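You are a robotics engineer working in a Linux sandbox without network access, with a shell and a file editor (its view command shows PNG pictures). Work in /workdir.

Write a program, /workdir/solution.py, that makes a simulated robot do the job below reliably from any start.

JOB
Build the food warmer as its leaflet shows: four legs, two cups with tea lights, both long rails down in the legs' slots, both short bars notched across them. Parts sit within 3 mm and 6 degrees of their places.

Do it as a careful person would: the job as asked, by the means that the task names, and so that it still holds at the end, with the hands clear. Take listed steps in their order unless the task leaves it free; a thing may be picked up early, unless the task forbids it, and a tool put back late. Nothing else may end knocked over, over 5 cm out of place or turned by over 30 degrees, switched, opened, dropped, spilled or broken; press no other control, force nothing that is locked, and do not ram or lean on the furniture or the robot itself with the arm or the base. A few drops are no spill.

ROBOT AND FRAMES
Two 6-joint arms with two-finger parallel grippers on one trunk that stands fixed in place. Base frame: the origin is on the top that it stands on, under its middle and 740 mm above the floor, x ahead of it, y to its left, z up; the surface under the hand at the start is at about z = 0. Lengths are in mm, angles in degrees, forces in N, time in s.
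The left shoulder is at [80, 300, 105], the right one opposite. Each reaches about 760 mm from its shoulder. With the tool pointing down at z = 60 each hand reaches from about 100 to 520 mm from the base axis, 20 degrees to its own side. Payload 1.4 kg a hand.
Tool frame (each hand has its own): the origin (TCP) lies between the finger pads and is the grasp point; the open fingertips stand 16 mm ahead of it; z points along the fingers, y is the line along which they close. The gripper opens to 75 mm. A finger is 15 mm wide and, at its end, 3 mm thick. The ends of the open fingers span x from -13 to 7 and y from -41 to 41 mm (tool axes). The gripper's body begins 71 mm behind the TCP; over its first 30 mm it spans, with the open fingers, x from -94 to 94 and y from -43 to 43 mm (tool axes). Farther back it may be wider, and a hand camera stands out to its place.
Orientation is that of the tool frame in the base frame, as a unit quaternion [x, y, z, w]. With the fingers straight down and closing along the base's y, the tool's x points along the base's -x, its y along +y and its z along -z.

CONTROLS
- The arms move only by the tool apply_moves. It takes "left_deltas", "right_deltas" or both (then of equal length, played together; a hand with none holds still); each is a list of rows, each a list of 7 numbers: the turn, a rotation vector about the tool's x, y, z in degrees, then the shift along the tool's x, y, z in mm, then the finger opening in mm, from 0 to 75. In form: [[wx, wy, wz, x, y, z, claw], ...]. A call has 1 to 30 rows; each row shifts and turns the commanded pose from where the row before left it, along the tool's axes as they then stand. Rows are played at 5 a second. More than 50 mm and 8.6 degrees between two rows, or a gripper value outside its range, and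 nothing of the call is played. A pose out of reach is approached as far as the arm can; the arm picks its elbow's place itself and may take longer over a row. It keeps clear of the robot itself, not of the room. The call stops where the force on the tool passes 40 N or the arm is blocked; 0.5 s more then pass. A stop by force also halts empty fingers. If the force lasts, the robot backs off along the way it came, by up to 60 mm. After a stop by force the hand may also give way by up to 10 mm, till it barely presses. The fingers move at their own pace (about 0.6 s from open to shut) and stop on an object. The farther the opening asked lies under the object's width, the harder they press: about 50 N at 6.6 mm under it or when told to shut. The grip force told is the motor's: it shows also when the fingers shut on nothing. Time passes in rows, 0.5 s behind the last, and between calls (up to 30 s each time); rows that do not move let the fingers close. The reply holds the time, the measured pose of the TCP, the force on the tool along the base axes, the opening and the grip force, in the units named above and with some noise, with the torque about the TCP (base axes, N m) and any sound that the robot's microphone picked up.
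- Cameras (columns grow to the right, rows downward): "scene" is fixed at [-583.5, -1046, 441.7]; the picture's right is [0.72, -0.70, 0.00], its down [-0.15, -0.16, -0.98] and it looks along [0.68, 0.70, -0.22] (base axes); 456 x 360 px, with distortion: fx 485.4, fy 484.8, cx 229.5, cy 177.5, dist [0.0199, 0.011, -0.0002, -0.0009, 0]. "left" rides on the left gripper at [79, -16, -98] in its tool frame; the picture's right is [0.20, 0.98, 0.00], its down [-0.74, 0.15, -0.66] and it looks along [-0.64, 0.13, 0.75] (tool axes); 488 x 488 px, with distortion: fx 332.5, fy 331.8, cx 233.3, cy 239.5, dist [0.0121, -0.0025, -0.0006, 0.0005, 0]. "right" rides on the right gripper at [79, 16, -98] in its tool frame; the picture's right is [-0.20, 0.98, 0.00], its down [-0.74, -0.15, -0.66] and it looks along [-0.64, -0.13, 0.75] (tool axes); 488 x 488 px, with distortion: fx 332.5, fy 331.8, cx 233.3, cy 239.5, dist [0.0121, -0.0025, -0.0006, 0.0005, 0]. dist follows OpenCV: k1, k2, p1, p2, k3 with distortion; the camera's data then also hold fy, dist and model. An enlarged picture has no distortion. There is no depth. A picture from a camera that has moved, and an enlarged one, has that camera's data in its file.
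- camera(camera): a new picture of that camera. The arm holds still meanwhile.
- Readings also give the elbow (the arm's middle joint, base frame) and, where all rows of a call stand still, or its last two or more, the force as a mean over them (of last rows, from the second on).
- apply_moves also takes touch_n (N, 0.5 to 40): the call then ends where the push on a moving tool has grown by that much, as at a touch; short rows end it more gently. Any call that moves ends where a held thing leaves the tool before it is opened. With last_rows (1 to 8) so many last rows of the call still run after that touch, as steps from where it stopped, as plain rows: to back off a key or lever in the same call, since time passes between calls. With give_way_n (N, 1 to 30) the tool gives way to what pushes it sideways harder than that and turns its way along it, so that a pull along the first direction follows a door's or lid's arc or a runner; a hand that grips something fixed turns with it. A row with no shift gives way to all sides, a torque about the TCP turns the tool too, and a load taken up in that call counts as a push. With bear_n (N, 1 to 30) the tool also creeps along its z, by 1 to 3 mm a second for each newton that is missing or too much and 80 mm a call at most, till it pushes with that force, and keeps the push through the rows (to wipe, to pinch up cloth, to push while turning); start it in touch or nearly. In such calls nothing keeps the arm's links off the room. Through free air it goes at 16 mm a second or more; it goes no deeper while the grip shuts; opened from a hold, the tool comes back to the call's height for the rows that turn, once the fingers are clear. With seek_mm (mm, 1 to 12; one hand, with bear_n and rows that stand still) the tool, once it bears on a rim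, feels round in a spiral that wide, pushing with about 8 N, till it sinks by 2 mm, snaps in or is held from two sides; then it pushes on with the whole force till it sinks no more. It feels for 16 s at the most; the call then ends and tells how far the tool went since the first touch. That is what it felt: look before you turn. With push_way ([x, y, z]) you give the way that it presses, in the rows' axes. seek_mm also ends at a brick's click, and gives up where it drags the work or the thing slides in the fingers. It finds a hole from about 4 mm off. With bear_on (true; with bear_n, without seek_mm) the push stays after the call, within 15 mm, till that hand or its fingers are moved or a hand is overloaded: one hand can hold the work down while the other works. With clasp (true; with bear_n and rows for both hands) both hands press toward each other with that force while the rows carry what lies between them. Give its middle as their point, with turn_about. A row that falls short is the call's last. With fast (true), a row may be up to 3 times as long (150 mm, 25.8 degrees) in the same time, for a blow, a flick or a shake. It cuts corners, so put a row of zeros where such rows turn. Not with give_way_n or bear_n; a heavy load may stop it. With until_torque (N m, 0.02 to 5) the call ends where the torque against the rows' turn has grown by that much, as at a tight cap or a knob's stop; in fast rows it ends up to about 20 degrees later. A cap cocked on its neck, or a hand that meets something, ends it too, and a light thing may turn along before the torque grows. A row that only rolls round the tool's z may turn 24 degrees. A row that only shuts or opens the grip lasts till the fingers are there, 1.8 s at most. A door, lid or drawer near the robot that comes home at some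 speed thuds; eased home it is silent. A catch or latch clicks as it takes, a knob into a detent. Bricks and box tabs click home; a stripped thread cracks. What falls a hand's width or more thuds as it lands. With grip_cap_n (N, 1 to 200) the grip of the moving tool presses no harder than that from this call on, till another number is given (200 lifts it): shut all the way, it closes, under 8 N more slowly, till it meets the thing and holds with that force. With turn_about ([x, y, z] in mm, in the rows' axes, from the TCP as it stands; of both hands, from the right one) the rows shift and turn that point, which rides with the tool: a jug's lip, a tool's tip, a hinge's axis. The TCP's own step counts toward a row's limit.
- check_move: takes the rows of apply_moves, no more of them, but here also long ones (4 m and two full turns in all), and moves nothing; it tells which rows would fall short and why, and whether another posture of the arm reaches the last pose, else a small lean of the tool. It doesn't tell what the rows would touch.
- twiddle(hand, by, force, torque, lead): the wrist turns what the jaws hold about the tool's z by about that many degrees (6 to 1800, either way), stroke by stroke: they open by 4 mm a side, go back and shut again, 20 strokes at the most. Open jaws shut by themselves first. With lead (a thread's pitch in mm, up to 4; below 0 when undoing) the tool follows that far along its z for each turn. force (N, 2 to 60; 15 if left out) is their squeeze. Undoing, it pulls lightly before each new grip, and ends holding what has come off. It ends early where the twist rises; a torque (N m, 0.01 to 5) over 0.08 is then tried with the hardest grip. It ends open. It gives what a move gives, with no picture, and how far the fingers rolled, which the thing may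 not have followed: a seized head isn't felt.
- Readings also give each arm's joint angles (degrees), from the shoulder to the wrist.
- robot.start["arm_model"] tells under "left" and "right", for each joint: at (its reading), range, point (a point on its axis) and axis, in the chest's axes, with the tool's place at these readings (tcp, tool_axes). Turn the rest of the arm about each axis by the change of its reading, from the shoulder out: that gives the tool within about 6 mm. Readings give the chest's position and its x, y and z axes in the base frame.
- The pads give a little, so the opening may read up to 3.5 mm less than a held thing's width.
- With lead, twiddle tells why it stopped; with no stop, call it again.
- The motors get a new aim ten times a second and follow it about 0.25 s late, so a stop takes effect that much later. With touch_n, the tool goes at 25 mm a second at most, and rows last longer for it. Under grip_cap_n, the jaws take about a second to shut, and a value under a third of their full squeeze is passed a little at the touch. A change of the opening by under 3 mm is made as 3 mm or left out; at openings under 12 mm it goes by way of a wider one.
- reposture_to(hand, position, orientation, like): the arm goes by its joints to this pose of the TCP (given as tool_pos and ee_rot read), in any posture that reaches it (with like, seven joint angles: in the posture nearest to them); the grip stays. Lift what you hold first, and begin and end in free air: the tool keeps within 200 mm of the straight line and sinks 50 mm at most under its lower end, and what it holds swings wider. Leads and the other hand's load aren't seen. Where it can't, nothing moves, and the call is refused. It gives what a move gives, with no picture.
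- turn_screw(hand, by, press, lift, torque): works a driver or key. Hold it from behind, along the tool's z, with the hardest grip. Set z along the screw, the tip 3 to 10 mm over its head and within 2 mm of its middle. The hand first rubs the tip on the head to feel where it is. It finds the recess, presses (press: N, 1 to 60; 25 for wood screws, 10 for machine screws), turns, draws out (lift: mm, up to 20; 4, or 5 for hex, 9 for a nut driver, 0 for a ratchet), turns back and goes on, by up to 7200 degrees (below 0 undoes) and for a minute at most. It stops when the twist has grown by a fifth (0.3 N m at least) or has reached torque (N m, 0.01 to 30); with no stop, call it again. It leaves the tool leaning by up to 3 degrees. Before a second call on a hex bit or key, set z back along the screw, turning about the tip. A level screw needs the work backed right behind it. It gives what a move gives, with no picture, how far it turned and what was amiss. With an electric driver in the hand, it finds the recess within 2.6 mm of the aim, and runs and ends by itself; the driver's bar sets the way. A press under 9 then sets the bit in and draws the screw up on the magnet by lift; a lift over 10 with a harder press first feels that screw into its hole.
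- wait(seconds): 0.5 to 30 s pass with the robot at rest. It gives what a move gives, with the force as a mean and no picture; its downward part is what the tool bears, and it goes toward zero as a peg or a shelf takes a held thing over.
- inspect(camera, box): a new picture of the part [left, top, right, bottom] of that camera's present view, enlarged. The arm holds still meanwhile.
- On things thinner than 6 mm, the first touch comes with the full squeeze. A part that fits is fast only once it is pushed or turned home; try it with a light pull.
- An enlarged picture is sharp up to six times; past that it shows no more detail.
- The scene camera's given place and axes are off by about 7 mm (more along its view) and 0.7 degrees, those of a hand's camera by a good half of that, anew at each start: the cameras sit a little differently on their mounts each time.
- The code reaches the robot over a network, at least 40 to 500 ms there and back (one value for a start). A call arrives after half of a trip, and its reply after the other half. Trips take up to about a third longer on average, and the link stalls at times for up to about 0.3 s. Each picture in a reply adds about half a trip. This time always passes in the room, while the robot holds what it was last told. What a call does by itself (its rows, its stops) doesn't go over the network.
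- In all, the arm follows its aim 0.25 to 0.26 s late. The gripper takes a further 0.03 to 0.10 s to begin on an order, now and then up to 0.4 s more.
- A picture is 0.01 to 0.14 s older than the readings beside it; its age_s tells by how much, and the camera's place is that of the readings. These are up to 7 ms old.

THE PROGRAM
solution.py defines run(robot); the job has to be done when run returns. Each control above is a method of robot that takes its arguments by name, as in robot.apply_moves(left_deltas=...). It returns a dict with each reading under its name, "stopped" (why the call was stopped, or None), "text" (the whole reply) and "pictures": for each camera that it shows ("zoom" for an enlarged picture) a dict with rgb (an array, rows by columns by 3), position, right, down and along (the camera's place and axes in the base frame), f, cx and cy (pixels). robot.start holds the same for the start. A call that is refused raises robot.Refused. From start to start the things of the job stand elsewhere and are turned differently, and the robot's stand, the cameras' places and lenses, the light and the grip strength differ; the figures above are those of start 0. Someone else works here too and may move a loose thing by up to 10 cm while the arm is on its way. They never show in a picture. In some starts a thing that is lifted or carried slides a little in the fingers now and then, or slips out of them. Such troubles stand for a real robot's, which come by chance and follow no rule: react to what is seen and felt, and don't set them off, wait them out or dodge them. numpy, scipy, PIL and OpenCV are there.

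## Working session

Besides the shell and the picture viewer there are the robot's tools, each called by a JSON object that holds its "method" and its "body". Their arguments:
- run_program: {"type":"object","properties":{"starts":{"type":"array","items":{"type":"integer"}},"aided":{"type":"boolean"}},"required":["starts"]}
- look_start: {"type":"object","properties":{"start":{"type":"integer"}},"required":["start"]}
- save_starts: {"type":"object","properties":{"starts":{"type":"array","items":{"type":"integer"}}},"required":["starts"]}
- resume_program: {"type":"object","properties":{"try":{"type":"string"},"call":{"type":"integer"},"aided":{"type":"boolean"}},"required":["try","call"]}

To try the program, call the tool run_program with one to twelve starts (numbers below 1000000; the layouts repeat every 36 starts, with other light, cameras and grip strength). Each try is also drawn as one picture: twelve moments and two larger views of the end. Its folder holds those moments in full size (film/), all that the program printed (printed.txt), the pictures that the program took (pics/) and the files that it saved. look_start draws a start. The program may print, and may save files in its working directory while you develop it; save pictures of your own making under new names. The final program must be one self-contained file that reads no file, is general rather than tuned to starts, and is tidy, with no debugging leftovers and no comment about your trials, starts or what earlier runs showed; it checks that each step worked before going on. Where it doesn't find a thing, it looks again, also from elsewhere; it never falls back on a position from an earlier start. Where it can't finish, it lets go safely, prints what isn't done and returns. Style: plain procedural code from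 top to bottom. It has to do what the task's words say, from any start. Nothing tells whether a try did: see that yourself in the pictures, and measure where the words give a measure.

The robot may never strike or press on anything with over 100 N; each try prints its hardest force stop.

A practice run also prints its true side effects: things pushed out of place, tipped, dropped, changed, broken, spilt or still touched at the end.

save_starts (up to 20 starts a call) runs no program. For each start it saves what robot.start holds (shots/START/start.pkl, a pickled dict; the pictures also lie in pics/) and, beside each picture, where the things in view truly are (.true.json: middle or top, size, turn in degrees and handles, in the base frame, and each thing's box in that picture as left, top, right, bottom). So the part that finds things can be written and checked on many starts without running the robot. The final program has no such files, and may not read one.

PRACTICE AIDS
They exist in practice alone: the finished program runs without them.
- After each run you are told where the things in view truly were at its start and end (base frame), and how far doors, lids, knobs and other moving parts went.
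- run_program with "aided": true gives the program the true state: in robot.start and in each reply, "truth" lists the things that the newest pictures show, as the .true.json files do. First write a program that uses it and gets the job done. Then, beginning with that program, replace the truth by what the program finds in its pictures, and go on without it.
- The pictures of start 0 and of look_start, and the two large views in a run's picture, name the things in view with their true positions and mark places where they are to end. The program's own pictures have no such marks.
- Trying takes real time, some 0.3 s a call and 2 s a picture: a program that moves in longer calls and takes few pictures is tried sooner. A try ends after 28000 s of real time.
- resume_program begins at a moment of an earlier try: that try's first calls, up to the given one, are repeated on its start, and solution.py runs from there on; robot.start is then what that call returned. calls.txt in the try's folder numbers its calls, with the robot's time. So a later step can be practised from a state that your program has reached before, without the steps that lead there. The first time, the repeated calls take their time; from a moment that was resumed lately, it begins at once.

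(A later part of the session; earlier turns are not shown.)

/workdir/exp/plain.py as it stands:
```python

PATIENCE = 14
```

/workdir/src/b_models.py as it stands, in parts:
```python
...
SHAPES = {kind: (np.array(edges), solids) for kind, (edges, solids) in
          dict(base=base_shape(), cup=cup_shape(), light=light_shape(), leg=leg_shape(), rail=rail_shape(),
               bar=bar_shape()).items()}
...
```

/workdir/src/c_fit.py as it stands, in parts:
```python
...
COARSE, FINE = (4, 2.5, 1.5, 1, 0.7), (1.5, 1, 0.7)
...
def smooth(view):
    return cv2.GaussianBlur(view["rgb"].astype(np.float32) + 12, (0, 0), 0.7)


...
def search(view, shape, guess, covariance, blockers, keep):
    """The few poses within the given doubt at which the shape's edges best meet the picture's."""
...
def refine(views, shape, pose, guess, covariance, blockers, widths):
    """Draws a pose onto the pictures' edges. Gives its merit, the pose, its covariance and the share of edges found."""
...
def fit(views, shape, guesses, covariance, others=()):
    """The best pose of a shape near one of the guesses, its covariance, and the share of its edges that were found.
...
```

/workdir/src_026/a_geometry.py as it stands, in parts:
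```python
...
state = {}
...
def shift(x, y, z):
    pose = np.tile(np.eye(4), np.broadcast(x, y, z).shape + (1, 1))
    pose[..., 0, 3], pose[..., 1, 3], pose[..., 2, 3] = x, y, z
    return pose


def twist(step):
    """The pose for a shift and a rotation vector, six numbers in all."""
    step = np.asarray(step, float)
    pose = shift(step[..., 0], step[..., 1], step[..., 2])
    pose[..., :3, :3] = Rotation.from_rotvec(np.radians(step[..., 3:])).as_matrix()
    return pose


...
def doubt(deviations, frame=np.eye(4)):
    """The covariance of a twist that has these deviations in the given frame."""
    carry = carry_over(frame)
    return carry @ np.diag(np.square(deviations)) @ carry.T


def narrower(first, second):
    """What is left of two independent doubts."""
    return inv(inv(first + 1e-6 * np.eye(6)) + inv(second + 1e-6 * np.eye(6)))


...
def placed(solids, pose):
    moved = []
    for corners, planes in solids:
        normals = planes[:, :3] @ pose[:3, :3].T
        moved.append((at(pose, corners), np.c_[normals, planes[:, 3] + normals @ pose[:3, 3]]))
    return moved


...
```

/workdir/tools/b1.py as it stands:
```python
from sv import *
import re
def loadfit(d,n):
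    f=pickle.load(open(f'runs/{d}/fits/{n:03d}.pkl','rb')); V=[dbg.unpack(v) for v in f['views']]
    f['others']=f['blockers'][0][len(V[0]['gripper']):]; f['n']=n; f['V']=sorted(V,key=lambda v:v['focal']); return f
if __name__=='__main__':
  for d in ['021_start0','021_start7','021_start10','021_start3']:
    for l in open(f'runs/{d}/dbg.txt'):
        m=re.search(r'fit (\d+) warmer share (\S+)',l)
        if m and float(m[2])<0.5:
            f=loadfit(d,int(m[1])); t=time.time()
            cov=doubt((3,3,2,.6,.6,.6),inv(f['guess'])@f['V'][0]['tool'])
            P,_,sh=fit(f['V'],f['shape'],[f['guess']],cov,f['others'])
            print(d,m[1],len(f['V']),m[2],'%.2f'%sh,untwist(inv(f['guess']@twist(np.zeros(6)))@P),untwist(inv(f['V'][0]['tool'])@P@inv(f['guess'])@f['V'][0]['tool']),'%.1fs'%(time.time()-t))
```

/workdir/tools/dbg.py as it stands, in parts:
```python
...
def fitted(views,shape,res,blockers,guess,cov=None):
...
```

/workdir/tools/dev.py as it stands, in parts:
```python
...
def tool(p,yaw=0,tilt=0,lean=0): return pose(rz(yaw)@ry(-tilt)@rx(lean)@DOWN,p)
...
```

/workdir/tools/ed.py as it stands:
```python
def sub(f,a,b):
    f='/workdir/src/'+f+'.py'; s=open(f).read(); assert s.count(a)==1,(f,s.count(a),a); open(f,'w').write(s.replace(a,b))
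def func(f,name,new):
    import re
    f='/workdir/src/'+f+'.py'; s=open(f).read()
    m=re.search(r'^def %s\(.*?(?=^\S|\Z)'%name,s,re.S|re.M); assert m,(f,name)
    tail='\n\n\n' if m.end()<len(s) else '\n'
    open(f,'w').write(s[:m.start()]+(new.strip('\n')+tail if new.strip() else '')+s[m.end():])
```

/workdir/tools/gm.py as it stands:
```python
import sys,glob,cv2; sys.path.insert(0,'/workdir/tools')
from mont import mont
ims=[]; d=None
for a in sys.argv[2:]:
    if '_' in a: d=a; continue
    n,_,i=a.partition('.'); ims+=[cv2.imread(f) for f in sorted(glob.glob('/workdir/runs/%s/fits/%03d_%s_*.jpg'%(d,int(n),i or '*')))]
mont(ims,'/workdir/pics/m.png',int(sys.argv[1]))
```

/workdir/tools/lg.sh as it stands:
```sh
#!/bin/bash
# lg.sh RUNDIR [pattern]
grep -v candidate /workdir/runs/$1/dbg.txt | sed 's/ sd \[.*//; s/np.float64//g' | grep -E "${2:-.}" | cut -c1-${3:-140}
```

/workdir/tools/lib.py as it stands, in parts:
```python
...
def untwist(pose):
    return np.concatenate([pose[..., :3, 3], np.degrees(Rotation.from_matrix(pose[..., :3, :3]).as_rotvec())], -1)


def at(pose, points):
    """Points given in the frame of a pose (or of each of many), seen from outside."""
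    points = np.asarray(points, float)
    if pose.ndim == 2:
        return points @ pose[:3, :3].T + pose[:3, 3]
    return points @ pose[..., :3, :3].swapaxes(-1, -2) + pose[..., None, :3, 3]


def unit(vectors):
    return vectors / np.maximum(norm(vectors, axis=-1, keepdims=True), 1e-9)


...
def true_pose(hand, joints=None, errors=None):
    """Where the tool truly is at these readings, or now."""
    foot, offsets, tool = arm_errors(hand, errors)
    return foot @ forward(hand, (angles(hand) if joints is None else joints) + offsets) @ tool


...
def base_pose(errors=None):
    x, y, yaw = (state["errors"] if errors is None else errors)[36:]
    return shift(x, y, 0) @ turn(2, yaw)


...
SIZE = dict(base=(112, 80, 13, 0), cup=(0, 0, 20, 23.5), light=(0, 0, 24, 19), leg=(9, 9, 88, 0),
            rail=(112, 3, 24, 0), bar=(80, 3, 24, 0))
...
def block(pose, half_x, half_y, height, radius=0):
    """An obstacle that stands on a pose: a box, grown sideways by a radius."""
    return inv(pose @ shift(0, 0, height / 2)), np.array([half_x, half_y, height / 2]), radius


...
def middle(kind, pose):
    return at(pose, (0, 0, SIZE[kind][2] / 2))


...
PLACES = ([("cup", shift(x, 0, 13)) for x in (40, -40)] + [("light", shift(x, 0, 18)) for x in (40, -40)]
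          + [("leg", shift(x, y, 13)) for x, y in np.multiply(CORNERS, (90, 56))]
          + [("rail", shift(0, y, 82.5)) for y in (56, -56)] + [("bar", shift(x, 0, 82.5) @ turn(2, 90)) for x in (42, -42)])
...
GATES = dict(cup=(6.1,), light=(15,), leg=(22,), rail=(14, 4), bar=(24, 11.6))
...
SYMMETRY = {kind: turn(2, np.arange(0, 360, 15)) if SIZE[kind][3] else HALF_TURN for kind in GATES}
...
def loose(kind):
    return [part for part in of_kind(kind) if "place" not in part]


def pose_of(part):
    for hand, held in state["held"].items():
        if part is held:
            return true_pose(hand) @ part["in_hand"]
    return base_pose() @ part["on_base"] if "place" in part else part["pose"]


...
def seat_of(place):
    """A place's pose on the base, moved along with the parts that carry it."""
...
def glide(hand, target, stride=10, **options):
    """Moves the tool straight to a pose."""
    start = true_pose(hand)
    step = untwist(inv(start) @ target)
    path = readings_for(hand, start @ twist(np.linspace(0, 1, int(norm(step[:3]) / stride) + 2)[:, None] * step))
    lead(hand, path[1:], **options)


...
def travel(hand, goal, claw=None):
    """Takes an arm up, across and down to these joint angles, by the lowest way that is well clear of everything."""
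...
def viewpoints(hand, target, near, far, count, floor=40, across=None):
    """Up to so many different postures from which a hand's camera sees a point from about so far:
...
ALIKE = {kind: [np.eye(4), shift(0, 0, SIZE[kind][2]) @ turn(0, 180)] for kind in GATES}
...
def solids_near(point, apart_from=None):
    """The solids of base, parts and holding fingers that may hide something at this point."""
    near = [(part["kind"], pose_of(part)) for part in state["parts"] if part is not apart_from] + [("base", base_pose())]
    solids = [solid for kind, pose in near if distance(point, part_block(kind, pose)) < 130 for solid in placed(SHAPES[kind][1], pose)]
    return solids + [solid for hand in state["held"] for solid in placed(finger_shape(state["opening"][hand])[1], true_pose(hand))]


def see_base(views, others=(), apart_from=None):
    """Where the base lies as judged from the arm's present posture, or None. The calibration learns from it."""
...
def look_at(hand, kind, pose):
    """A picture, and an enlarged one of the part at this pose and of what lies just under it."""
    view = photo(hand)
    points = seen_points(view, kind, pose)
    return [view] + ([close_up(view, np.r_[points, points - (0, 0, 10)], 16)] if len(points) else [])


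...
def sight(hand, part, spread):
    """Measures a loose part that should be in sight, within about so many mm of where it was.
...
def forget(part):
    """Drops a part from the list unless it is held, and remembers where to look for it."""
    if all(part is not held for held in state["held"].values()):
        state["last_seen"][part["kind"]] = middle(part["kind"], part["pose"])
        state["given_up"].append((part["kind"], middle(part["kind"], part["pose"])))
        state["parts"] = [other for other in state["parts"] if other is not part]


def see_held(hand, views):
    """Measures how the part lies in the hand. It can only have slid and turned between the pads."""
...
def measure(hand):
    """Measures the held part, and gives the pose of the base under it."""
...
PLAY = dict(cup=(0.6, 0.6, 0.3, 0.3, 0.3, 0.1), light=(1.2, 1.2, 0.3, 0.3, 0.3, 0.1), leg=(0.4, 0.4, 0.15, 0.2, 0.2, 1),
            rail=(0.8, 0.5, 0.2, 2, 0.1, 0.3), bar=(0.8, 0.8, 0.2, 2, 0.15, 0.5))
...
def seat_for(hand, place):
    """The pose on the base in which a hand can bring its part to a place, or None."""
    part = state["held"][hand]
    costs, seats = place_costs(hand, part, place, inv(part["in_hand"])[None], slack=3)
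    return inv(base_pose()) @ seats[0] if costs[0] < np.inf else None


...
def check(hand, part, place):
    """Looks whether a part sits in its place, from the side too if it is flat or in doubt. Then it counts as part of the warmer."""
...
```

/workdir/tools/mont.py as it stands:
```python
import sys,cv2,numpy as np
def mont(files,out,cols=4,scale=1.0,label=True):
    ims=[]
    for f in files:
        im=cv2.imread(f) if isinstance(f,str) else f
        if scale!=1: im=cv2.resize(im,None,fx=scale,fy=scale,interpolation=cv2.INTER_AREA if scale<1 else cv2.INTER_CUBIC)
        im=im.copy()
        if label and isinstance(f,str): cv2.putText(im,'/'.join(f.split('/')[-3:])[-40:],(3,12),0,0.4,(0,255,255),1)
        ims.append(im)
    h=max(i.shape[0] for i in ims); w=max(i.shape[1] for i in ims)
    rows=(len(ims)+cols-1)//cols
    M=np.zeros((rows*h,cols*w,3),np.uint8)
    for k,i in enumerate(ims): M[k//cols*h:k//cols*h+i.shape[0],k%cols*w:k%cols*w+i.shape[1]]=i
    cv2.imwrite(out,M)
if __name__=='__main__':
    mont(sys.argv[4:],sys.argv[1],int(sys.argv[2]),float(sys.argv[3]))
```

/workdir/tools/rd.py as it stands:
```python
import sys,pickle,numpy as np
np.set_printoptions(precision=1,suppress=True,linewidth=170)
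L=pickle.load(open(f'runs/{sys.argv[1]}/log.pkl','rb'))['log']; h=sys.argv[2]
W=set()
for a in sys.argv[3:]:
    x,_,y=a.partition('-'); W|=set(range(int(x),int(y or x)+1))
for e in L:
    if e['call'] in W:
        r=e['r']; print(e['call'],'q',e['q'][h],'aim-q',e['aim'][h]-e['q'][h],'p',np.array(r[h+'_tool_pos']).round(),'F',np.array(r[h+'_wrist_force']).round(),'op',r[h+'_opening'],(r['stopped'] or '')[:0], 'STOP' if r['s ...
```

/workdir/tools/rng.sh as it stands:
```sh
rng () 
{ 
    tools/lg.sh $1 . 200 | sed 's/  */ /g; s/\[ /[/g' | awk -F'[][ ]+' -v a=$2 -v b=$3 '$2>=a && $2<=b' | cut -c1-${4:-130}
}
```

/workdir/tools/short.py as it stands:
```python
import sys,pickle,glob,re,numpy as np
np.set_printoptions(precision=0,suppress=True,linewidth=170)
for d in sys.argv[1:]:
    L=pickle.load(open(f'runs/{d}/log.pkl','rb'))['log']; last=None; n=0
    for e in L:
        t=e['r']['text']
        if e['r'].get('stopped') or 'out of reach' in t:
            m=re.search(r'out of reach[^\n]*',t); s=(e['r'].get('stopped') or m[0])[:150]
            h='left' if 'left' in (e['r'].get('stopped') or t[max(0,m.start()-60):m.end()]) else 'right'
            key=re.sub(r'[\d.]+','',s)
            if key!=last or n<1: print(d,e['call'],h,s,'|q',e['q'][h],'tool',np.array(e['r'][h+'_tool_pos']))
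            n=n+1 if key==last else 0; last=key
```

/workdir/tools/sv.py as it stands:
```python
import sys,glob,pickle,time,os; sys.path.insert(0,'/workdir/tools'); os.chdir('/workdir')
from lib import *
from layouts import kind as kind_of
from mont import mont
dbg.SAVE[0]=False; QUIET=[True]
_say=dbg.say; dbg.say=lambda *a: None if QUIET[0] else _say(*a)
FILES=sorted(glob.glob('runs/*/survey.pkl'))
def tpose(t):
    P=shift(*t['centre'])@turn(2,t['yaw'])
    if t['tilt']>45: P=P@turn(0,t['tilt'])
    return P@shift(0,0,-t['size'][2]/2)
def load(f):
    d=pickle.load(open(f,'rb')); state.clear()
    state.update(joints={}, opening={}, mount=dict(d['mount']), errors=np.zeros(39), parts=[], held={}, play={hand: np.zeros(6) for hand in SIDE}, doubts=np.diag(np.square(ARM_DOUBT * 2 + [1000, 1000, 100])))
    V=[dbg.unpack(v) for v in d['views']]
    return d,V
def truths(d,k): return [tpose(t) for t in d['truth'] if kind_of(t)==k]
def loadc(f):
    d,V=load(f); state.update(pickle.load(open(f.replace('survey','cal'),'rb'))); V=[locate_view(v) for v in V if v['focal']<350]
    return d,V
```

```bash
cd /workdir; for r in 022_start7 024_start12; do grep -B12 -A14 "TROUBLE a light does not" runs/$r/dbg.txt | grep -E "PASSED|CHECK|sight|down|TROUBLE" | cut -c1-150; done; python tools/gm.py 4 022_start7 157.1 158.1 024_start12 230.1 231.1
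```

```text
[195  374s] CHECK light 0.79 [-0.23 -0.63  0.35 -0.07 -0.03 -0.  ] free 0.79 [  -0.24   -0.53    0.43    0.     -0.07 -134.91]
[198  381s] CHECK light 0.63 [ 0.27 -1.75  0.56 -0.04 -0.25 -0.  ] free 0.85 [   0.85    2.08    4.43    1.18    1.22 -135.31]
[198  381s] TROUBLE a light does not sit in its place
[204  392s] sight 0.81 light(334,-9) e[-8.  1.  0.] y0 t0
[207  396s] sight 0.63 light(334,-9) e[-8.  1.  0.] y0 t0
[182  479s] CHECK light 0.72 [-0.2   0.92  0.46 -0.43 -0.11 -0.  ] free 0.72 [  -0.18    1.05    0.56   -0.04   -0.54 -134.91]
[185  487s] CHECK light 0.49 [-0.4  -1.39  0.06 -0.17 -0.62 -0.  ] free 0.77 [   0.91    2.2     5.24    2.5     0.98 -135.04]
[185  487s] TROUBLE a light does not sit in its place
[191  502s] sight 0.88 light(271,11) e[-4.  3.  0.] y0 t0
[194  507s] sight 0.79 light(270,12) e[-5.  4.  0.] y0 t0
```

View /workdir/pics/m.png

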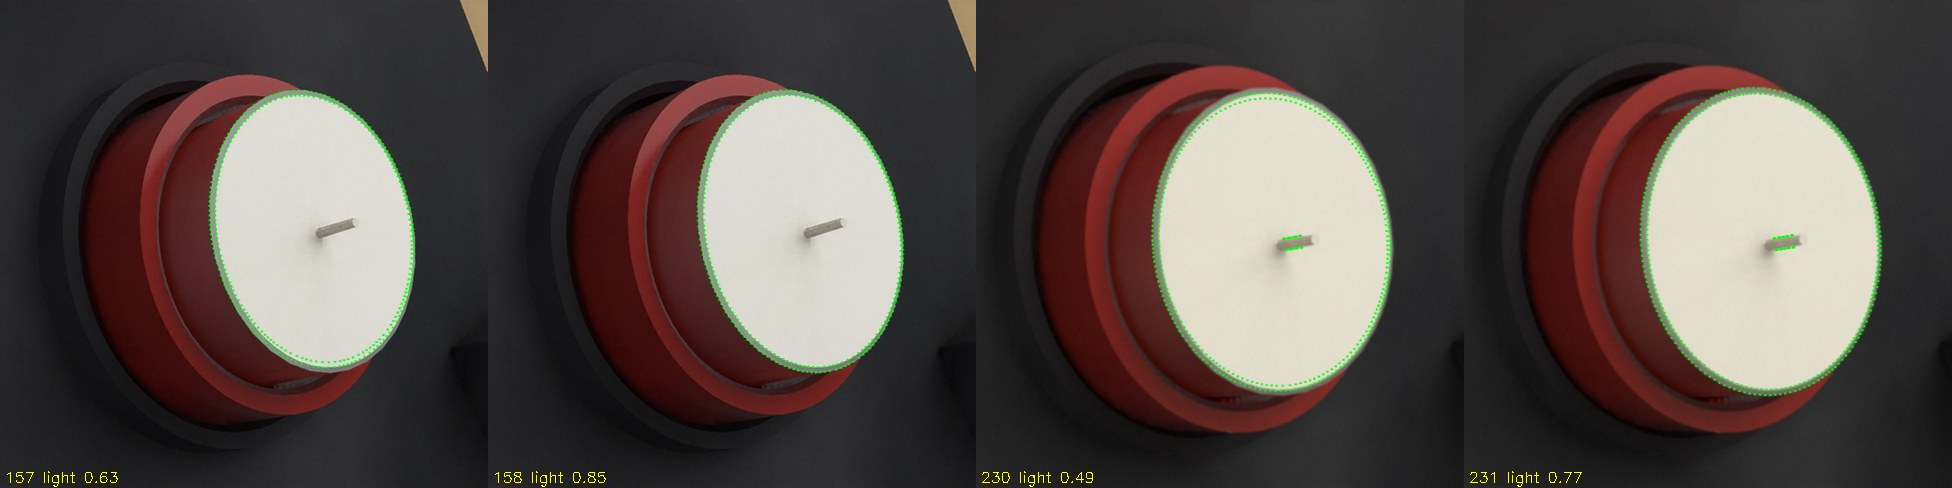

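```bash
cd /workdir; cat > tools/t27.py <<'E'
from b1 import *
R=pickle.load(open('/tmp/judge0.pkl','rb'))+pickle.load(open('/tmp/judge1.pkl','rb')); print(len(R))
for k in GATES:
    r=[x for x in R if x[2]==k]; rows=[]
    for name,n,_,ray,nxt,s0,o0,s1,P in r:
        P=min((P@s for s in SYMMETRY[k]),key=lambda p:norm(untwist(p)[3:])); o1=untwist(P)
        f=pickle.load(open(f'runs/{name}/fits/{n:03d}.pkl','rb')); eye=at(inv(f['guess']),f['views'][0]['pose'][:3,3])
        spots=np.array([(x*0.7*SIZE[k][0]*(k!='leg'),0,SIZE[k][2]) for x in(1,-1)]); seen=at(P,spots); rays=unit(seen-eye); depth=(spots-seen)[:,2]/rays[:,2]
        aside=(seen+depth[:,None]*rays-spots)[:,:2]; a=np.abs(aside).max(0); ang=norm(o1[3:5]) if SIZE[k][3] else norm(o1[3:])
        side=abs(ray[0])<0.4
        rows.append((np.abs(depth).max(),*a,ang,s1,side))
        if a.max()>2.2 or np.abs(depth).max()>6 or ang>5 or s1<0.5: print('  ',k,name[:3],name[9:],n,'%.2f %.2f'%(s0,s1),o1.round(1),'depth',depth.round(1),'aside',aside.round(1).ravel(),'ray',ray.round(1))
    rows=np.array(rows)
    for s in (0,1):
        if (rows[:,5]==s).any(): print(k,'side',s,(rows[:,5]==s).sum(),np.percentile(rows[rows[:,5]==s,:4],[50,90,98],axis=0).T.round(1).tolist())
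E
python tools/t27.py | sed 's/  */ /g'
```

```text
428
cup side 0 11 [[0.9, 1.1, 1.6], [1.0, 1.4, 1.6], [0.3, 0.9, 1.2], [0.1, 0.2, 0.3]]
cup side 1 19 [[0.7, 1.0, 1.5], [0.6, 1.0, 1.1], [0.8, 1.4, 1.6], [0.2, 0.2, 1.5]]
 light 024 12 230 0.52 0.77 [ 0.9 3.2 5.2 1.4 -1.5 -0. ] depth [6.2 6.2] aside [-0.8 -0.6 -0.8 -0.6] ray [-0.2 -0.5 -0.9]
light side 1 2 [[6.0, 6.2, 6.2], [0.8, 0.8, 0.8], [0.9, 1.1, 1.2], [1.7, 2.0, 2.0]]
 leg 026 17 311 0.67 0.76 [-2.4 -0.7 2.8 0.6 -0.3 0.2] depth [9.2 9.2] aside [ 6. -1.1 6. -1.1] ray [ 0.7 0.1 -0.7]
 leg 026 17 315 0.69 0.63 [ 0.2 -0.2 1.4 0.5 0.4 0.5] depth [2.2 2.2] aside [ 0.9 -2.6 0.9 -2.6] ray [ 0. -0.6 -0.8]
 leg 026 9 292 0.69 0.57 [ -0.1 0.5 -1.3 1.5 1. -88.7] depth [-2.2 -2.2] aside [-0.3 -0.2 -0.3 -0.2] ray [-0.1 -0.6 -0.8]
 leg 026 1 361 0.50 0.65 [ 0.2 1. -0. 0.5 -0.1 90. ] depth [-0.1 -0.1] aside [0.6 0.5 0.6 0.5] ray [ 0.1 -0.6 -0.8]
 leg 026 1 364 0.52 0.68 [ 0.3 -2.1 -1.2 -0.6 -0.3 -89.6] depth [-2.2 -2.2] aside [0.5 0.7 0.5 0.7] ray [ 0. -0.6 -0.8]
 leg 026 1 383 0.51 0.63 [ 1.1 -3.4 -3.4 -2. -0.4 -0.9] depth [-5.8 -5.8] aside [-0. 4.4 -0. 4.4] ray [ 0.1 -0.6 -0.8]
leg side 0 69 [[1.7, 3.2, 4.0], [0.5, 1.1, 1.9], [0.4, 0.8, 1.3], [0.6, 1.0, 1.3]]
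leg side 1 111 [[1.4, 3.0, 4.0], [0.3, 0.8, 1.2], [0.6, 1.2, 1.7], [0.6, 1.4, 71.4]]
 rail 023 6 277 0.31 0.37 [ 0.5 -2.3 0.7 3.7 5.3 0.7] depth [-18.4 12. ] aside [-14.6 -4.6 11.8 -2.5] ray [ 0.8 0.2 -0.6]
 rail 023 6 280 0.26 0.33 [ 3.5 -4.1 16.1 2.3 1.1 1.5] depth [26. 33.2] aside [ 13.3 16.4 -11.8 16.2] ray [-0.1 0.7 -0.7]
 rail 022 10 242 0.62 0.71 [ 3.5 0.7 -4.3 -0.1 -1.4 -0.1] depth [-6.1 -8. ] aside [-2.7 0.1 -1.7 -0.5] ray [ 0.8 0.1 -0.6]
 rail 024 12 431 0.55 0.62 [-2. -0.6 -3.7 0.2 0.9 0. ] depth [-6.3 -6.6] aside [ 2.2 0.3 4.6 -0.2] ray [-0.8 -0.1 -0.6]
 rail 026 1 550 0.72 0.73 [ 2.6 1.3 -2.4 -0.4 -0.6 -0.2] depth [-4.1 -3.8] aside [-1.5 1.5 0.3 2.4] ray [ 0.8 -0.1 -0.6]
 rail 026 20 435 0.61 0.74 [ 2.7 2. -2.5 5. -0.9 -0.1] depth [-3.2 -4.8] aside [-0.6 -0.5 -0.4 -0.3] ray [ 0.8 0.1 -0.6]
rail side 0 51 [[2.2, 4.8, 8.0], [0.9, 1.9, 4.6], [0.5, 1.4, 2.4], [0.5, 0.9, 5.1]]
rail side 1 55 [[0.9, 1.6, 2.7], [0.7, 1.1, 2.1], [0.6, 1.3, 1.7], [1.3, 1.7, 2.5]]
 bar 024 13 478 0.82 0.66 [ -3.7 0. 21.9 -175.8 0.1 -3.4] depth [-26.2 -43.1] aside [ 7.7 -0.6 29.8 -0.6] ray [-0.6 0.1 -0.8]
 bar 024 15 498 0.74 0.75 [-0.3 -0.5 -0.7 0.1 0.5 -0.2] depth [-5.5 -0.6] aside [-5.5 -0.5 -0.6 -0.3] ray [ 0.9 -0. -0.4]
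 bar 024 6 492 0.80 0.76 [ 4.3 -0.3 -1.8 -0. 1.1 0.2] depth [-5.5 -0.9] aside [ 0.1 -0.5 4.2 -0.6] ray [ 0.7 0.1 -0.7]
 bar 026 19 526 0.81 0.87 [ 1.5 -3.7 -3.2 -0. -0.4 -0.3] depth [-4.7 -5.8] aside [ 0.2 -0.5 2.5 1. ] ray [ 0. -0.7 -0.7]
 bar 026 19 541 0.67 0.73 [ 2.2 -0.7 -4.5 0.4 0.4 0.2] depth [-10.8 -5.4] aside [-7.2 -0. -1.1 -0.5] ray [ 0.8 -0.1 -0.7]
 bar 026 19 562 0.73 0.77 [ 2. -0.7 -3.7 0.1 -1.8 0.4] depth [-3.5 -6.4] aside [-1.7 -0.2 -2. -0.5] ray [ 0.7 -0.1 -0.7]
 bar 026 19 568 0.76 0.80 [-2. -3.6 -3. -0.8 -0.1 0.2] depth [-4.2 -4.7] aside [-2.7 0. -0.6 -0.2] ray [-0.1 -0.7 -0.7]
 bar 026 9 428 0.81 0.78 [-3.5 0.3 -1.1 -0.1 -1. 0.1] depth [-0.1 -3.7] aside [-3.8 0.5 -0.7 0.4] ray [-0.7 -0.1 -0.7]
 bar 022 7 317 0.83 0.89 [ 0.2 -0.2 -0.4 1.6 2. 0.1] depth [-3.2 2.1] aside [-0.1 -2.8 0.5 0.3] ray [ 0. 0.6 -0.8]
 bar 024 2 384 0.80 0.75 [-6. 0.1 -2.1 0.1 -0.7 0.2] depth [-1.8 -5.4] aside [-5.2 0.5 -1.7 0.2] ray [-0.7 -0.1 -0.7]
 bar 024 2 401 0.74 0.78 [ 2.5 -0.1 -3.9 0.7 -2.5 0.3] depth [-2.8 -7.8] aside [-0.9 0.1 -2.8 0.3] ray [ 0.7 -0.1 -0.7]
 bar 026 1 592 0.71 0.75 [ 2.1 -0.8 -3. 0.2 -1.5 0.1] depth [-3.7 -6.2] aside [-1.9 -0.6 -2.7 -0.6] ray [ 0.8 -0. -0.6]
 bar 026 1 626 0.65 0.68 [-4.9 -1.4 -1.5 0. -0.1 -0.3] depth [-2.3 -5. ] aside [-3.1 -1.4 -0.3 -0.8] ray [-0.8 -0.1 -0.5]
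 bar 026 1 662 0.77 0.79 [ 1.1 -0.1 -3. 0. -1.8 0.3] depth [-2.4 -5.6] aside [-1.7 0.3 -2.5 0.1] ray [ 0.7 -0.1 -0.7]
 bar 026 18 502 0.70 0.60 [ 2.2 -0.7 19. -0.6 178.8 0.9] depth [-37.2 -52.1] aside [-130.8 2.5 70.8 2.9] ray [ 0.8 -0.1 -0.6]
 bar 026 20 619 0.60 0.49 [ 1.6 0.1 21.7 -0.3 179.2 -0.1] depth [-29.4 -39.5] aside [-121.3 -1.9 83.8 -1.5] ray [ 0.6 0.1 -0.8]
 bar 026 20 625 0.74 0.79 [-0.9 -3.7 -3.2 -1. 0.7 -0.4] depth [-6.1 -4.2] aside [-1.7 0.9 0.8 0.1] ray [-0.1 -0.7 -0.7]
bar side 0 50 [[2.7, 6.5, 43.3], [1.0, 5.2, 121.5], [0.5, 0.8, 1.9], [0.6, 1.9, 178.8]]
bar side 1 60 [[1.5, 3.1, 5.6], [0.7, 1.3, 2.4], [0.6, 1.1, 1.6], [1.5, 2.5, 2.7]]
```

```bash
cd /workdir; python - <<'E'
import sys; sys.path.insert(0,'tools')
from ed import sub,func
func('c_fit','fit','''def fit(views, shape, guesses, covariance, others=()):
    """The best pose of a shape near one of the guesses, its covariance, and the share of its edges that were found.
    The views are of one scene, the widest first, and each narrows the search for the next."""
    views = [dict(view, image=smooth(view), maps={}) for view in views]
    blockers, best = [view["gripper"] + list(others) for view in views], []
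    for guess in guesses:
        results = [(0, guess, covariance / 25, 0)]
        for count, view in enumerate(views):
            keep = 1 + 4 // len(guesses) // len(results)
            results = [refine(views[:count + 1], shape, start, guess, covariance, blockers, widths)
                       for _, pose, spread, _ in results for scope, widths in ((25, FINE), (400, FINE if count else COARSE))
                       for start in search(view, shape, pose, narrower(scope * spread, 2 * covariance), blockers[count], keep)]
            results = sorted(results, key=lambda result: -result[0])[:2 if len(guesses) < 3 else 1]
        best.append(results[0])
    dbg.fitted(views, shape, max(best, key=lambda result: result[0])[1:], blockers, guesses[np.argmax([b[0] for b in best])], covariance)  #DBG
    return max(best, key=lambda result: result[0])[1:]
''')
func('i_look','measure','''def measure(hand):
    """Measures the held part, and gives the pose of the base under it."""
    part = state["held"][hand]
    for _ in range(2):
        views = look_at(hand, part["kind"], pose_of(part))
        see_held(hand, views)
        base = see_base(views, placed(SHAPES[part["kind"]][1], pose_of(part)))
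        if base is not None:
            return base
    state["last_seen"]["base"] = base_pose()[:3, 3]
    raise RuntimeError("the base is no longer where it was")
''')
sub('g_plan','''def place_costs(hand, part, place, grasps, slack=0):''','''def landmarks_seen(hand, tools):
    """How many landmarks of the base a hand's camera has in its picture at each of these poses of the tool."""
    local = at(inv(tools @ state["mount"][hand]) @ base_pose(), LANDMARKS)
    return (np.abs(local[..., :2]).max(-1) < 0.68 * local[..., 2]).sum(-1)


def place_costs(hand, part, place, grasps, slack=0):''')
sub('g_plan','''    return np.where(np.abs(grasps[:, 2, 1]) < 0.3''','''    costs += 10 / (1 + landmarks_seen(hand, shift(0, 0, GATES[kind][0] + 10) @ poses @ grasps))
    return np.where(np.abs(grasps[:, 2, 1]) < 0.3''')
sub('g_plan','''TRUNK = [block(np.eye(4), 0''','''LANDMARKS = [(x, y, z) for x in (-90, -40, 0, 40, 90) for y in (-56, 0, 56) for z in (13, 35) if z < 20 or abs(x * y) > 5000]
TRUNK = [block(np.eye(4), 0''')
sub('j_work','''    state["doubts"][36:, 36:] += np.diag([0.5, 0.5, 0.2]) ** 2
''','''    if landmarks_seen(hand, true_pose(hand)) < 2:
        see_held(hand, look_at(hand, kind, pose_of(part)))
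        if seat_for(hand, place) is None:
            return
        glide(hand, base_pose() @ seat @ shift(0, 0, gate + 20) @ inv(part["in_hand"]))
    state["doubts"][36:, 36:] += np.diag([0.5, 0.5, 0.2]) ** 2
''')
func('j_work','judge','''def sits(kind, pose, seat, eye):
    """Whether a pose is that of the seat, allowing for an error along the line of sight."""
    offset = min(inv(seat) @ pose @ SYMMETRY[kind], key=lambda offset: norm(untwist(offset)[3:]))
    ends = np.array([(x * SIZE[kind][0], 0, SIZE[kind][2]) for x in (0.7, -0.7)])
    seen = at(offset, ends)
    rays = unit(seen - at(inv(seat), eye))
    depths = (ends - seen)[:, 2:] / rays[:, 2:]
    return np.abs(depths).max() < 7 and np.abs(seen + depths * rays - ends).max() < 2.7 and norm(untwist(offset)[3:]) < 6


def judge(views, part, place):
    """The pose on the base of a part that sits in this place. If it does not, gives None and measures it as loose."""
    kind, nominal = PLACES[place]
    base = see_base(views, placed(SHAPES[kind][1], base_pose() @ nominal))
    if base is None:
        return None
    seat, others = base @ seat_of(place), solids_near(at(base, nominal[:3, 3]), part)
    bound, _, bound_share = fit(views, SHAPES[kind], [seat], doubt(PLAY[kind]), others)
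    guesses = [seat @ shift(0, 0, gate) for gate in GATES[kind]] + list(seat @ ALIKE[kind]) + [part["pose"]]
    free, _, share = fit(views, SHAPES[kind], guesses, doubt((2, 2, 2, 3, 2, 0.1 if SIZE[kind][3] else 2)), others)
    off = untwist(inv(base @ nominal) @ bound)
    dbg.say("CHECK", kind, bound_share, off, "free", share, untwist(inv(base @ nominal) @ free))  #DBG
    if max(share, bound_share) > 0.5 and sits(kind, bound if bound_share > share - 0.02 else free, seat, views[0]["pose"][:3, 3]):
        return nominal @ twist(off * (1, 1, 0, kind in ("rail", "bar"), 0, not SIZE[kind][3]))
    if share > part["share"]:
        part.update(pose=free, share=share)
''')
func('j_work','check','''def check(hand, part, place):
    """Looks whether a part sits in its place, from the side if it is flat or in doubt. Then it counts as part of the warmer."""
    kind, nominal = PLACES[place]
    target, part["share"] = base_pose() @ nominal, 0
    postures = viewpoints(hand, middle(kind, target), 170, 300, 2, floor=60, across=target[:3, 0])
    for joints in [None] * (kind not in ("rail", "bar") or not postures) + postures:
        if joints is not None:
            travel(hand, joints)
        on_base = judge(look_at(hand, kind, target), part, place)
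        if on_base is not None:
            return part.update(place=place, on_base=on_base)
    if part["share"] < 0.55:
        forget(part)
    raise RuntimeError(f"a {kind} does not sit in its place")
''')
E
python tools/build.py exp/plain.py; sed -n 1,75p src/a_geometry.py; python tools/short.py 026_start4 026_start15 026_start20 026_start22 | cut -c1-330
```

```text
"""Builds the food warmer: cups, tea lights, legs, rails and bars, in the order of its leaflet.

Poses are 4 x 4 matrices in the base frame, in mm and degrees. Parts are found by their colour and
measured by fitting their edges to the hand cameras' pictures. A part's frame lies in the middle of its
underside, with x along its length or its slot.
"""
import itertools

import cv2
import numpy as np
from numpy.linalg import inv, norm
from scipy.spatial import ConvexHull, cKDTree
from scipy.spatial.transform import Rotation

SIDE = {"left": 1, "right": -1}
OTHER = {"left": "right", "right": "left"}
CORNERS = ((1, 1), (-1, 1), (-1, -1), (1, -1))
state = {}


# ---------------------------------------------------------------- poses and solids

def turn(axis, degrees):
    """A turn about axis 0, 1 or 2. Like shift, it also takes arrays."""
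    angle = np.radians(degrees)
    i, j = (axis + 1) % 3, (axis + 2) % 3
    pose = np.tile(np.eye(4), np.shape(angle) + (1, 1))
    pose[..., i, i] = pose[..., j, j] = np.cos(angle)
    pose[..., j, i] = np.sin(angle)
    pose[..., i, j] = -np.sin(angle)
    return pose


def shift(x, y, z):
    pose = np.tile(np.eye(4), np.broadcast(x, y, z).shape + (1, 1))
    pose[..., 0, 3], pose[..., 1, 3], pose[..., 2, 3] = x, y, z
    return pose


def twist(step):
    """The pose for a shift and a rotation vector, six numbers in all."""
    step = np.asarray(step, float)
    pose = shift(step[..., 0], step[..., 1], step[..., 2])
    pose[..., :3, :3] = Rotation.from_rotvec(np.radians(step[..., 3:])).as_matrix()
    return pose


def untwist(pose):
    return np.concatenate([pose[..., :3, 3], np.degrees(Rotation.from_matrix(pose[..., :3, :3]).as_rotvec())], -1)


def at(pose, points):
    """Points given in the frame of a pose (or of each of many), seen from outside."""
    points = np.asarray(points, float)
    if pose.ndim == 2:
        return points @ pose[:3, :3].T + pose[:3, 3]
    return points @ pose[..., :3, :3].swapaxes(-1, -2) + pose[..., None, :3, 3]


def unit(vectors):
    return vectors / np.maximum(norm(vectors, axis=-1, keepdims=True), 1e-9)


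def yaw_of(pose):
    return np.degrees(np.arctan2(pose[1, 0], pose[0, 0]))


def tilt_of(pose):
    return np.degrees(np.arccos(np.clip(pose[2, 2], -1, 1)))


def carry_over(pose):
    """Takes a small twist from the frame of the pose into the outer frame."""
    axes = pose[:3, :3]
    return np.block([[axes, np.radians(np.cross(pose[:3, 3], axes.T).T)], [np.zeros((3, 3)), axes]])
026_start4 438 right out of reach, approached as far as the arm can: row 11 (row 11: the arm would meet the other arm; short by 8.0 mm and 8.0 degrees) |q [ 79.  24. -43.  58.   1.  55.] tool [117. 208. 313.]
026_start4 453 right stopped in row 12 (right hand): the arm was blocked; the commanded pose is now the measured one |q [ 73.  27. -10.  16.  19. -11.] tool [181. 254. 163.]
026_start4 465 right stopped in row 4 (right hand): the arm was blocked; the commanded pose is now the measured one |q [ 72.  25.  -3.   6.  21. -10.] tool [182. 256. 162.]
026_start15 126 left stopped in row 12 (left hand): the held thing left the tool; the commanded pose is now the measured one |q [  4. -22.  48.  37.  -1.   5.] tool [296. 320.  61.]
026_start15 563 left out of reach, approached as far as the arm can: row 2 (row 2: the arm would meet the robot's body; short by 7.0 mm and 1.0 degrees) |q [-52. -23.  51.  41.  -1.   4.] tool [189. 135.  46.]
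026_start20 96 left stopped in row 8 (left hand): the force on the tool passed its limit at 40 N (the readings are from after the stop) (hand on the robot's body); the co |q [ 89. -33.  49.  66.  11. -44.] tool [ 60. 430.  72.]
026_start20 104 left out of reach, approached as far as the arm can: row 4 (row 4: the arm would meet the robot's body; short by 7.0 mm and 0.0 degrees) |q [ 93. -33.  47.  68. -12.  64.] tool [ 48. 445.  82.]
026_start20 111 left out of reach, approached as far as the arm can: row 4 (row 4: the arm would meet the robot's body; short by 8.0 mm and 0.0 degrees) |q [ 84. -30.  45.  74.  14. -96.] tool [ 77. 448.  81.]
026_start20 469 left stopped in row 9 (left hand): the held thing left the tool; the commanded pose is now the measured one |q [-21.  20.   5.  33.   5. -13.] tool [478. 143.  74.]
026_start20 565 left stopped in row 7 (left hand): the held thing left the tool; the commanded pose is now the measured one |q [-53.  30. -11.  62.  -8.  42.] tool [312. -21.  68.]
026_start22 120 left out of reach, approached as far as the arm can: row 9 (row 9: the arm would meet the robot's body; short by 9.0 mm and 0.0 degrees) |q [ 19. -31.  52.  67.   3. -41.] tool [167. 318.  56.]
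```

```bash
cd /workdir; source tools/rng.sh; rng 026_start20 84 150 170 | grep -v "fit \|hover\|settle" | cut -c1-160 | head -60; python tools/rd.py 026_start20 left 93-97; sed -n 1,36p src/e_room.py; ls runs/026_start20/film
```

```text
[85 288s] travel left gap 30 0 1 0 [28.88 4.37 7.6 78.17 -32.35 -61.3 ]
[87 293s] travel left gap 30 0 1 0 [-31.79 -1.57 4.41 81.44 19.56 0.29]
[89 296s] travel left gap 30 0 1 0 [-6.51 0.8 3.14 76.41 2.2 -104.88]
[91 303s] PARTS cup(59,449) e[-6. 3. -1.] y0 t0 light(194,201) e[-4. 2. -4.] y0 t0 light(166,458) e[-6. 4. -3.] y0 t0 leg(283,413) e[-6. 5. -2.] y1 t1 leg(348,4
[91 303s] jobs cup [('left', 0, (4.4)), ('left', 1, (4.4))]
[91 303s] travel left gap 30 0 1 2 [84.39 -34.08 44.45 69.4 9.81 -49.37]
[95 309s] sight 0.86 cup(59,449) e[-6. 3. 3.] y0 t1
[96 310s] TROUBLE the left arm did not get through: stopped in row 8 (left hand): the force on the tool passed its limit at 40 N (the readings are from after th
[96 310s] CK 96 placed 0 held []
[96 310s] travel left gap 30 3 1 0 [60. -12. -18. 76. -36. -108.]
[99 313s] jobs cup [('left', 0, (4.4)), ('left', 1, (4.4))]
[99 313s] travel left gap 30 0 1 2 [95.44 -33.25 43.08 72.01 -12.52 65.29]
[103 319s] sight 0.83 cup(59,449) e[-6. 3. 3.] y0 t1
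[104 320s] TROUBLE the left arm did not get through: it fell short
[104 320s] CK 104 placed 0 held []
[104 320s] travel left gap 30 3 1 0 [60. -12. -18. 76. -36. -108.]
[107 323s] jobs cup [('left', 0, (5.2)), ('left', 1, (5.3))]
[107 323s] travel left gap 30 0 1 0 [81.71 -28.17 40.7 77.32 13.39 -98.22]
[110 328s] sight 0.82 cup(58,447) e[-7. 1. 3.] y0 t1
[111 329s] TROUBLE the left arm did not get through: it fell short
[111 329s] CK 111 placed 0 held []
[111 329s] travel left gap 30 0 1 0 [60. -12. -18. 76. -36. -108.]
[113 331s] jobs cup [('left', 0, (5.7)), ('left', 1, (5.7))]
[113 331s] travel left gap 30 0 1 3 [84.41 -29.38 41.42 77.22 -6.45 99.79]
[117 337s] sight 0.83 cup(60,449) e[-5. 3. 3.] y0 t1
[118 338s] TROUBLE the left arm did not get through: it fell short
[118 338s] CK 118 placed 0 held []
[118 339s] travel left gap 30 0 1 0 [60. -12. -18. 76. -36. -108.]
[120 342s] jobs cup [('left', 0, (6.2)), ('left', 1, (6.0))]
[120 342s] travel left gap 30 0 1 0 [101.51 -3.59 27.42 77.37 -4.92 -17.85]
[123 347s] sight 0.82 cup(58,447) e[-7. 1. 4.] y0 t1
[126 351s] sight 0.81 cup(59,448) e[-6. 2. 3.] y0 t1
[128 353s] gripped cup 45.90
[129 356s] CK 129 placed 0 held [('left', 'cup')]
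[129 356s] travel left gap 30 6 1 5 [-15.21 35.8 -19.87 82.22 9.22 49.64]
[144 383s] stroke [-0.7 -0.67 5.73 -0.11 0.88 -1.39]
[145 384s] stroke [-0.64 -0.59 5.43 -0.11 0.88 -1.39]
[146 385s] down 0 [0.51 0.17 0.48 0.33 0.32 -0.4 ]
[148 388s] PASSED cup 6.10 height 0.68 [-0.08 -0.82 0.68 0.19 0.73 -0.21]
93 q [ 84.9 -34.5  44.1  69.8   9.9 -48.6] aim-q [-0.5 -0.7  1.2 -1.7 -0.1 -0.7] p [ 76. 437.  96.] F [-1.  1.  2.] op 74.9  
96 q [ 89.  -33.4  49.   66.3  11.4 -44.1] aim-q [  0.4   2.2   5.6 -11.3  -0.4  -0. ] p [ 60. 430.  72.] F [-1. -0.  6.] op 67.0  STOP
97 q [ 89.2 -32.6  38.2  75.3  11.3 -44.5] aim-q [-0.2  0.5 -1.1  2.3  0.1  0.4] p [ 60. 435. 118.] F [ 0. -2. -3.] op 67.0  


# ---------------------------------------------------------------- keeping clear

SIZE = dict(base=(112, 80, 13, 0), cup=(0, 0, 20, 23.5), light=(0, 0, 24, 19), leg=(9, 9, 88, 0),
            rail=(112, 3, 24, 0), bar=(80, 3, 24, 0))
BODY_BALLS = 37


def block(pose, half_x, half_y, height, radius=0):
    """An obstacle that stands on a pose: a box, grown sideways by a radius."""
    return inv(pose @ shift(0, 0, height / 2)), np.array([half_x, half_y, height / 2]), radius


def part_block(kind, pose):
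    return block(pose, *SIZE[kind])


def distance(points, obstacle):
    frame, half, radius = obstacle
    x, y, z = np.moveaxis(np.maximum(np.abs(at(frame, points)) - half, 0), -1, 0)
    return np.hypot(np.maximum(np.hypot(x, y) - radius, 0), z)


def hand_balls(hand, opening):
    """Balls (x, y, z, radius) that fill the fingers, the gripper and its camera, in the tool frame."""
    balls = [(x, y, -71, 10) for x in np.linspace(-86, 0, 6) for y in np.linspace(-34, 34, 5)]
    balls += [(-44, 0, z, 32) for z in (-100, -130, -160)] + [(x, -8 * SIDE[hand], -118, 12) for x in (10, 30, 50)]
    balls.append((86, -16 * SIDE[hand], -112, 26))
    for z, back, radius in ((14.5, -13, 1.5), (9, -18, 2), (3, -23, 2.7), (-4, -29, 3.5), (-12, -35, 4.7), (-22, -46, 6.5),
                            (-34, -60, 9), (-50, -94, 11.5)):
        for x in np.linspace(back + radius, 7.5 - radius, 6):
            balls += [(x, s * (opening / 2 + radius), z, radius) for s in (1, -1)]
    return np.array(balls)


00_0s.png
01_41s.png
02_82s.png
03_129s.png
04_232s.png
05_327s.png
06_450s.png
07_618s.png
08_867s.png
09_1018s.png
10_1195s.png
11_1379s.png
```

```bash
cd /workdir; source tools/rng.sh; rng 026_start4 425 520 170 | grep -v "fit \|hover" | cut -c1-160 | head -60; python tools/rd.py 026_start4 right 436-466
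```

```text
[426 777s] stroke [-0.6 -0.23 4.89 0.29 1.19 0.05]
[427 778s] down 0 [1.01 -0.55 0.63 -0.14 -0.33 0.05]
[428 780s] down 1 [2.01 -0.48 -1.32 0.01 -0.56 -0.04]
[430 784s] PASSED rail 14 height 0.92 [2.79 -0.62 -0.07 -0.09 -0.63 -0.03]
[436 792s] CHECK rail 0.72 [0.73 0.16 -0.2 0.33 -0. 0.05] free 0.72 [0.48 0.19 -0.31 -0.05 0.56 -179.94]
[436 793s] travel right gap 29.26 19 1 6 [81.9 12.21 -2.62 26.09 -7.15 86.58]
[438 797s] TROUBLE the right arm did not get through: it fell short
[438 797s] CK 438 placed 8 held []
[438 798s] travel right gap 29.56 0 1 0 [-60. -12. -18. 76. 36. 108.]
[440 801s] jobs rail [('left', 8, (15.8)), ('right', 9, (16.8))]
[440 801s] travel right gap 30 0 1 3 [69.49 15.72 4.6 9.03 22.69 -12.04]
[445 811s] sight 0.64 rail(200,310) e[6. -12. -2.] y-2 t1
[448 818s] sight 0.64 rail(200,311) e[6. -11. -2.] y-2 t0
[449 819s] settle 1 [0.09 0.37 0.06 -0.14 0.05 0.03]
[451 821s] settle 1 [0.24 0.45 0.34 -0.25 0.04 0.01]
[452 823s] gripped rail 5.60
[453 826s] TROUBLE the right arm did not get through: stopped in row 12 (right hand): the arm was blocked; the commanded pose is now the measured one
[453 826s] CK 453 placed 8 held [('right', 'rail')]
[453 826s] travel right gap 30 6 1 0 [-60. -12. -18. 76. 36. 108.]
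[457 835s] travel right gap 30 1 1 7 [72.91 27.97 -16.75 18.27 19.75 -10.28]
[465 864s] TROUBLE the right arm did not get through: stopped in row 4 (right hand): the arm was blocked; the commanded pose is now the measured one
[465 864s] CK 465 placed 8 held [('right', 'rail')]
[465 864s] travel right gap 30 6 1 0 [-60. -12. -18. 76. 36. 108.]
[469 873s] travel right gap 30 1 1 8 [72.53 25.93 -11.8 12.5 20.78 -9.73]
[477 892s] TROUBLE the right arm did not get through: stopped in row 4 (right hand): the arm was blocked; the commanded pose is now the measured one
[477 892s] CK 477 placed 8 held [('right', 'rail')]
[477 893s] travel right gap 30 6 1 0 [-60. -12. -18. 76. 36. 108.]
[481 902s] travel right gap 30 1 1 8 [72.5 25.69 -11.4 12.24 20.89 -9.81]
[490 925s] TROUBLE the right arm did not get through: stopped in row 4 (right hand): the arm was blocked; the commanded pose is now the measured one
[490 925s] CK 490 placed 8 held [('right', 'rail')]
[490 925s] travel right gap 30 7 1 0 [-60. -12. -18. 76. 36. 108.]
[494 933s] travel right gap 30 1 1 10 [72.24 23.54 -2.26 0.61 21.89 -8.75]
[502 950s] CK 502 placed 8 held []
[502 950s] jobs rail [('right', 8, (33.6)), ('right', 9, (22.8))]
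[502 953s] detours rail [('right', (32.8))]
[502 953s] travel right gap 30 0 1 0 [71.97 27.57 -26.38 41.83 17.97 -16.19]
[505 959s] sight 0.31 rail(193,318) e[-4. -3. 2.] y-2 t4
[505 959s] TROUBLE a rail is no longer where it was
[505 959s] CK 505 placed 8 held []
[505 959s] travel right gap 30 0 1 0 [-60. -12. -18. 76. 36. 108.]
[508 966s] PARTS cup(260,274) e[5. -13. 0.] y0 t0 cup(255,355) e[9. -13. 0.] y0 t0 light(256,355) e[9. -14. 0.] y0 t0 light(261,274) e[6. -13. 0.] y0 t0 leg(206
437 q [ 73.7  34.1 -63.9  80.6  17.2 -13.7] aim-q [-0.4 -0.6 -1.1  2.2  0.7 -0.9] p [153. 159. 288.] F [0. 4. 4.] op 75.0  
438 q [ 79.4  23.8 -42.8  57.9   0.7  54.7] aim-q [  3.3  -7.4  11.8 -11.6  -8.9  32.7] p [117. 208. 313.] F [3. 6. 5.] op 75.0  
439 q [-65.3 -12.9 -14.9  77.7  39.7 104.8] aim-q [ 4.6 -0.3 -2.2  0.  -2.4  4.1] p [ 300. -488.  403.] F [ 2. -2.  3.] op 75.0  
440 q [-60.5 -12.9 -17.   76.9  37.6 107. ] aim-q [-0.2 -0.4 -0.1  0.8 -0.3  1.9] p [ 313. -474.  413.] F [-2.  1. -4.] op 75.0  
441 q [ 70.2  15.5  -5.3  19.1  22.4 -11.9] aim-q [-0.   1.4  0.9 -1.6 -1.  -1. ] p [186. 210. 225.] F [-0.  0.  2.] op 75.0  
442 q [ 70.2  15.5  -5.3  18.9  22.3 -12.1] aim-q [-0.   1.4  0.9 -1.4 -0.9 -0.8] p [186. 211. 225.] F [ 0. -0.  2.] op 75.0  
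443 q [ 69.6  16.2   4.2   9.1  22.5 -12. ] aim-q [-0.1  1.   1.3 -1.8  0.2 -0.6] p [191. 210. 178.] F [-1.  0.  2.] op 75.0  
446 q [ 73.2  27.3  -7.1   9.8  19.5 -10.5] aim-q [ 0.6  1.4 -1.6  1.5 -1.2  0.6] p [180. 262. 158.] F [-1. -6. -1.] op 25.7  
449 q [ 73.2  27.2  -7.2   8.7  19.4 -10.6] aim-q [ 0.3  0.7 -0.9 -1.6 -0.5  1.1] p [181. 265. 162.] F [-1. -3. -1.] op 25.7  
450 q [ 73.2  28.2  -3.9   4.4  20.4 -10.5] aim-q [ 0.3  1.5  0.6 -1.   0.8  0.5] p [178. 266. 142.] F [1. 0. 2.] op 25.7  
451 q [ 73.3  28.1  -3.8   4.8  19.3 -10.4] aim-q [ 0.2  0.8  0.3  1.9 -0.8  0.4] p [180. 265. 141.] F [1. 1. 2.] op 25.7  
452 q [ 73.1  28.1  -4.    4.8  19.5 -10.6] aim-q [ 0.1 -0.5 -0.2  0.2 -0.2  0.3] p [181. 265. 142.] F [-0.  1.  1.] op 5.6  
453 q [ 72.8  27.  -10.   15.6  19.4 -10.5] aim-q [-0.5 -3.4 -2.3 -2.2  1.4 -0.9] p [181. 254. 163.] F [ 0.  1. -1.] op 5.6  STOP
454 q [ 72.6  29.6 -35.9  38.8  19.3 -10.7] aim-q [ 0.2  1.6 -1.9  0.3  0.1  0.2] p [182. 250. 259.] F [-2. -7. -6.] op 5.6  
455 q [-60.5 -13.2 -14.3  75.6  35.9 107.6] aim-q [-0.2 -0.4 -3.5  1.4  1.3  1.4] p [ 313. -481.  400.] F [ 2. -2.  2.] op 5.6  
456 q [-60.6 -13.3 -14.1  75.7  35.9 108.5] aim-q [-0.1 -0.3 -3.6  1.4  1.3  0.4] p [ 313. -481.  400.] F [ 1. -2.  1.] op 5.6  
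457 q [-60.2 -12.2 -16.2  76.9  35.7 108.6] aim-q [-0.5 -1.5 -1.5  0.1  1.5  0.3] p [ 315. -481.  404.] F [ 0.  2. -7.] op 5.6  
458 q [-59.9  -9.3 -23.2  82.4  35.4 108.7] aim-q [-0.1  0.3 -1.7 -0.5  0.6 -0.5] p [ 314. -479.  416.] F [-1.  3. -7.] op 5.6  
459 q [ 64.9  37.2 -60.3  55.6  20.4  -2. ] aim-q [ 0.1  1.3 -2.1 -3.8 -0.8 -1.6] p [243. 224. 306.] F [-0.  2. -0.] op 5.6  
460 q [ 74.   41.4 -64.8  54.2  18.5 -10.5] aim-q [-0.4  0.3 -0.2 -4.3 -0.  -0.8] p [175. 265. 298.] F [-1.  1.  0.] op 5.6  
461 q [ 73.2  27.8 -15.5  19.2  18.7 -10.4] aim-q [-0.3 -3.  -1.  -3.2  1.   0.1] p [182. 261. 186.] F [2. 6. 0.] op 5.6  
464 q [72.3 24.9 -3.2  4.6 20.6 -9.9] aim-q [-0.5 -3.3 -0.1 -4.1  1.6  0.8] p [185. 259. 168.] F [ 2.  6. -1.] op 5.6  
465 q [72.4 25.  -2.9  5.5 21.  -9.7] aim-q [-0.4 -2.4 -0.9 -5.4  1.5  0.8] p [182. 256. 162.] F [ 0. -0. -0.] op 5.6  STOP
466 q [ 72.2  25.  -24.1  26.7  20.8  -9.7] aim-q [ 0.2  1.7 -2.7  1.   0.3  0. ] p [183. 252. 254.] F [-3. -6. -6.] op 5.6  
```

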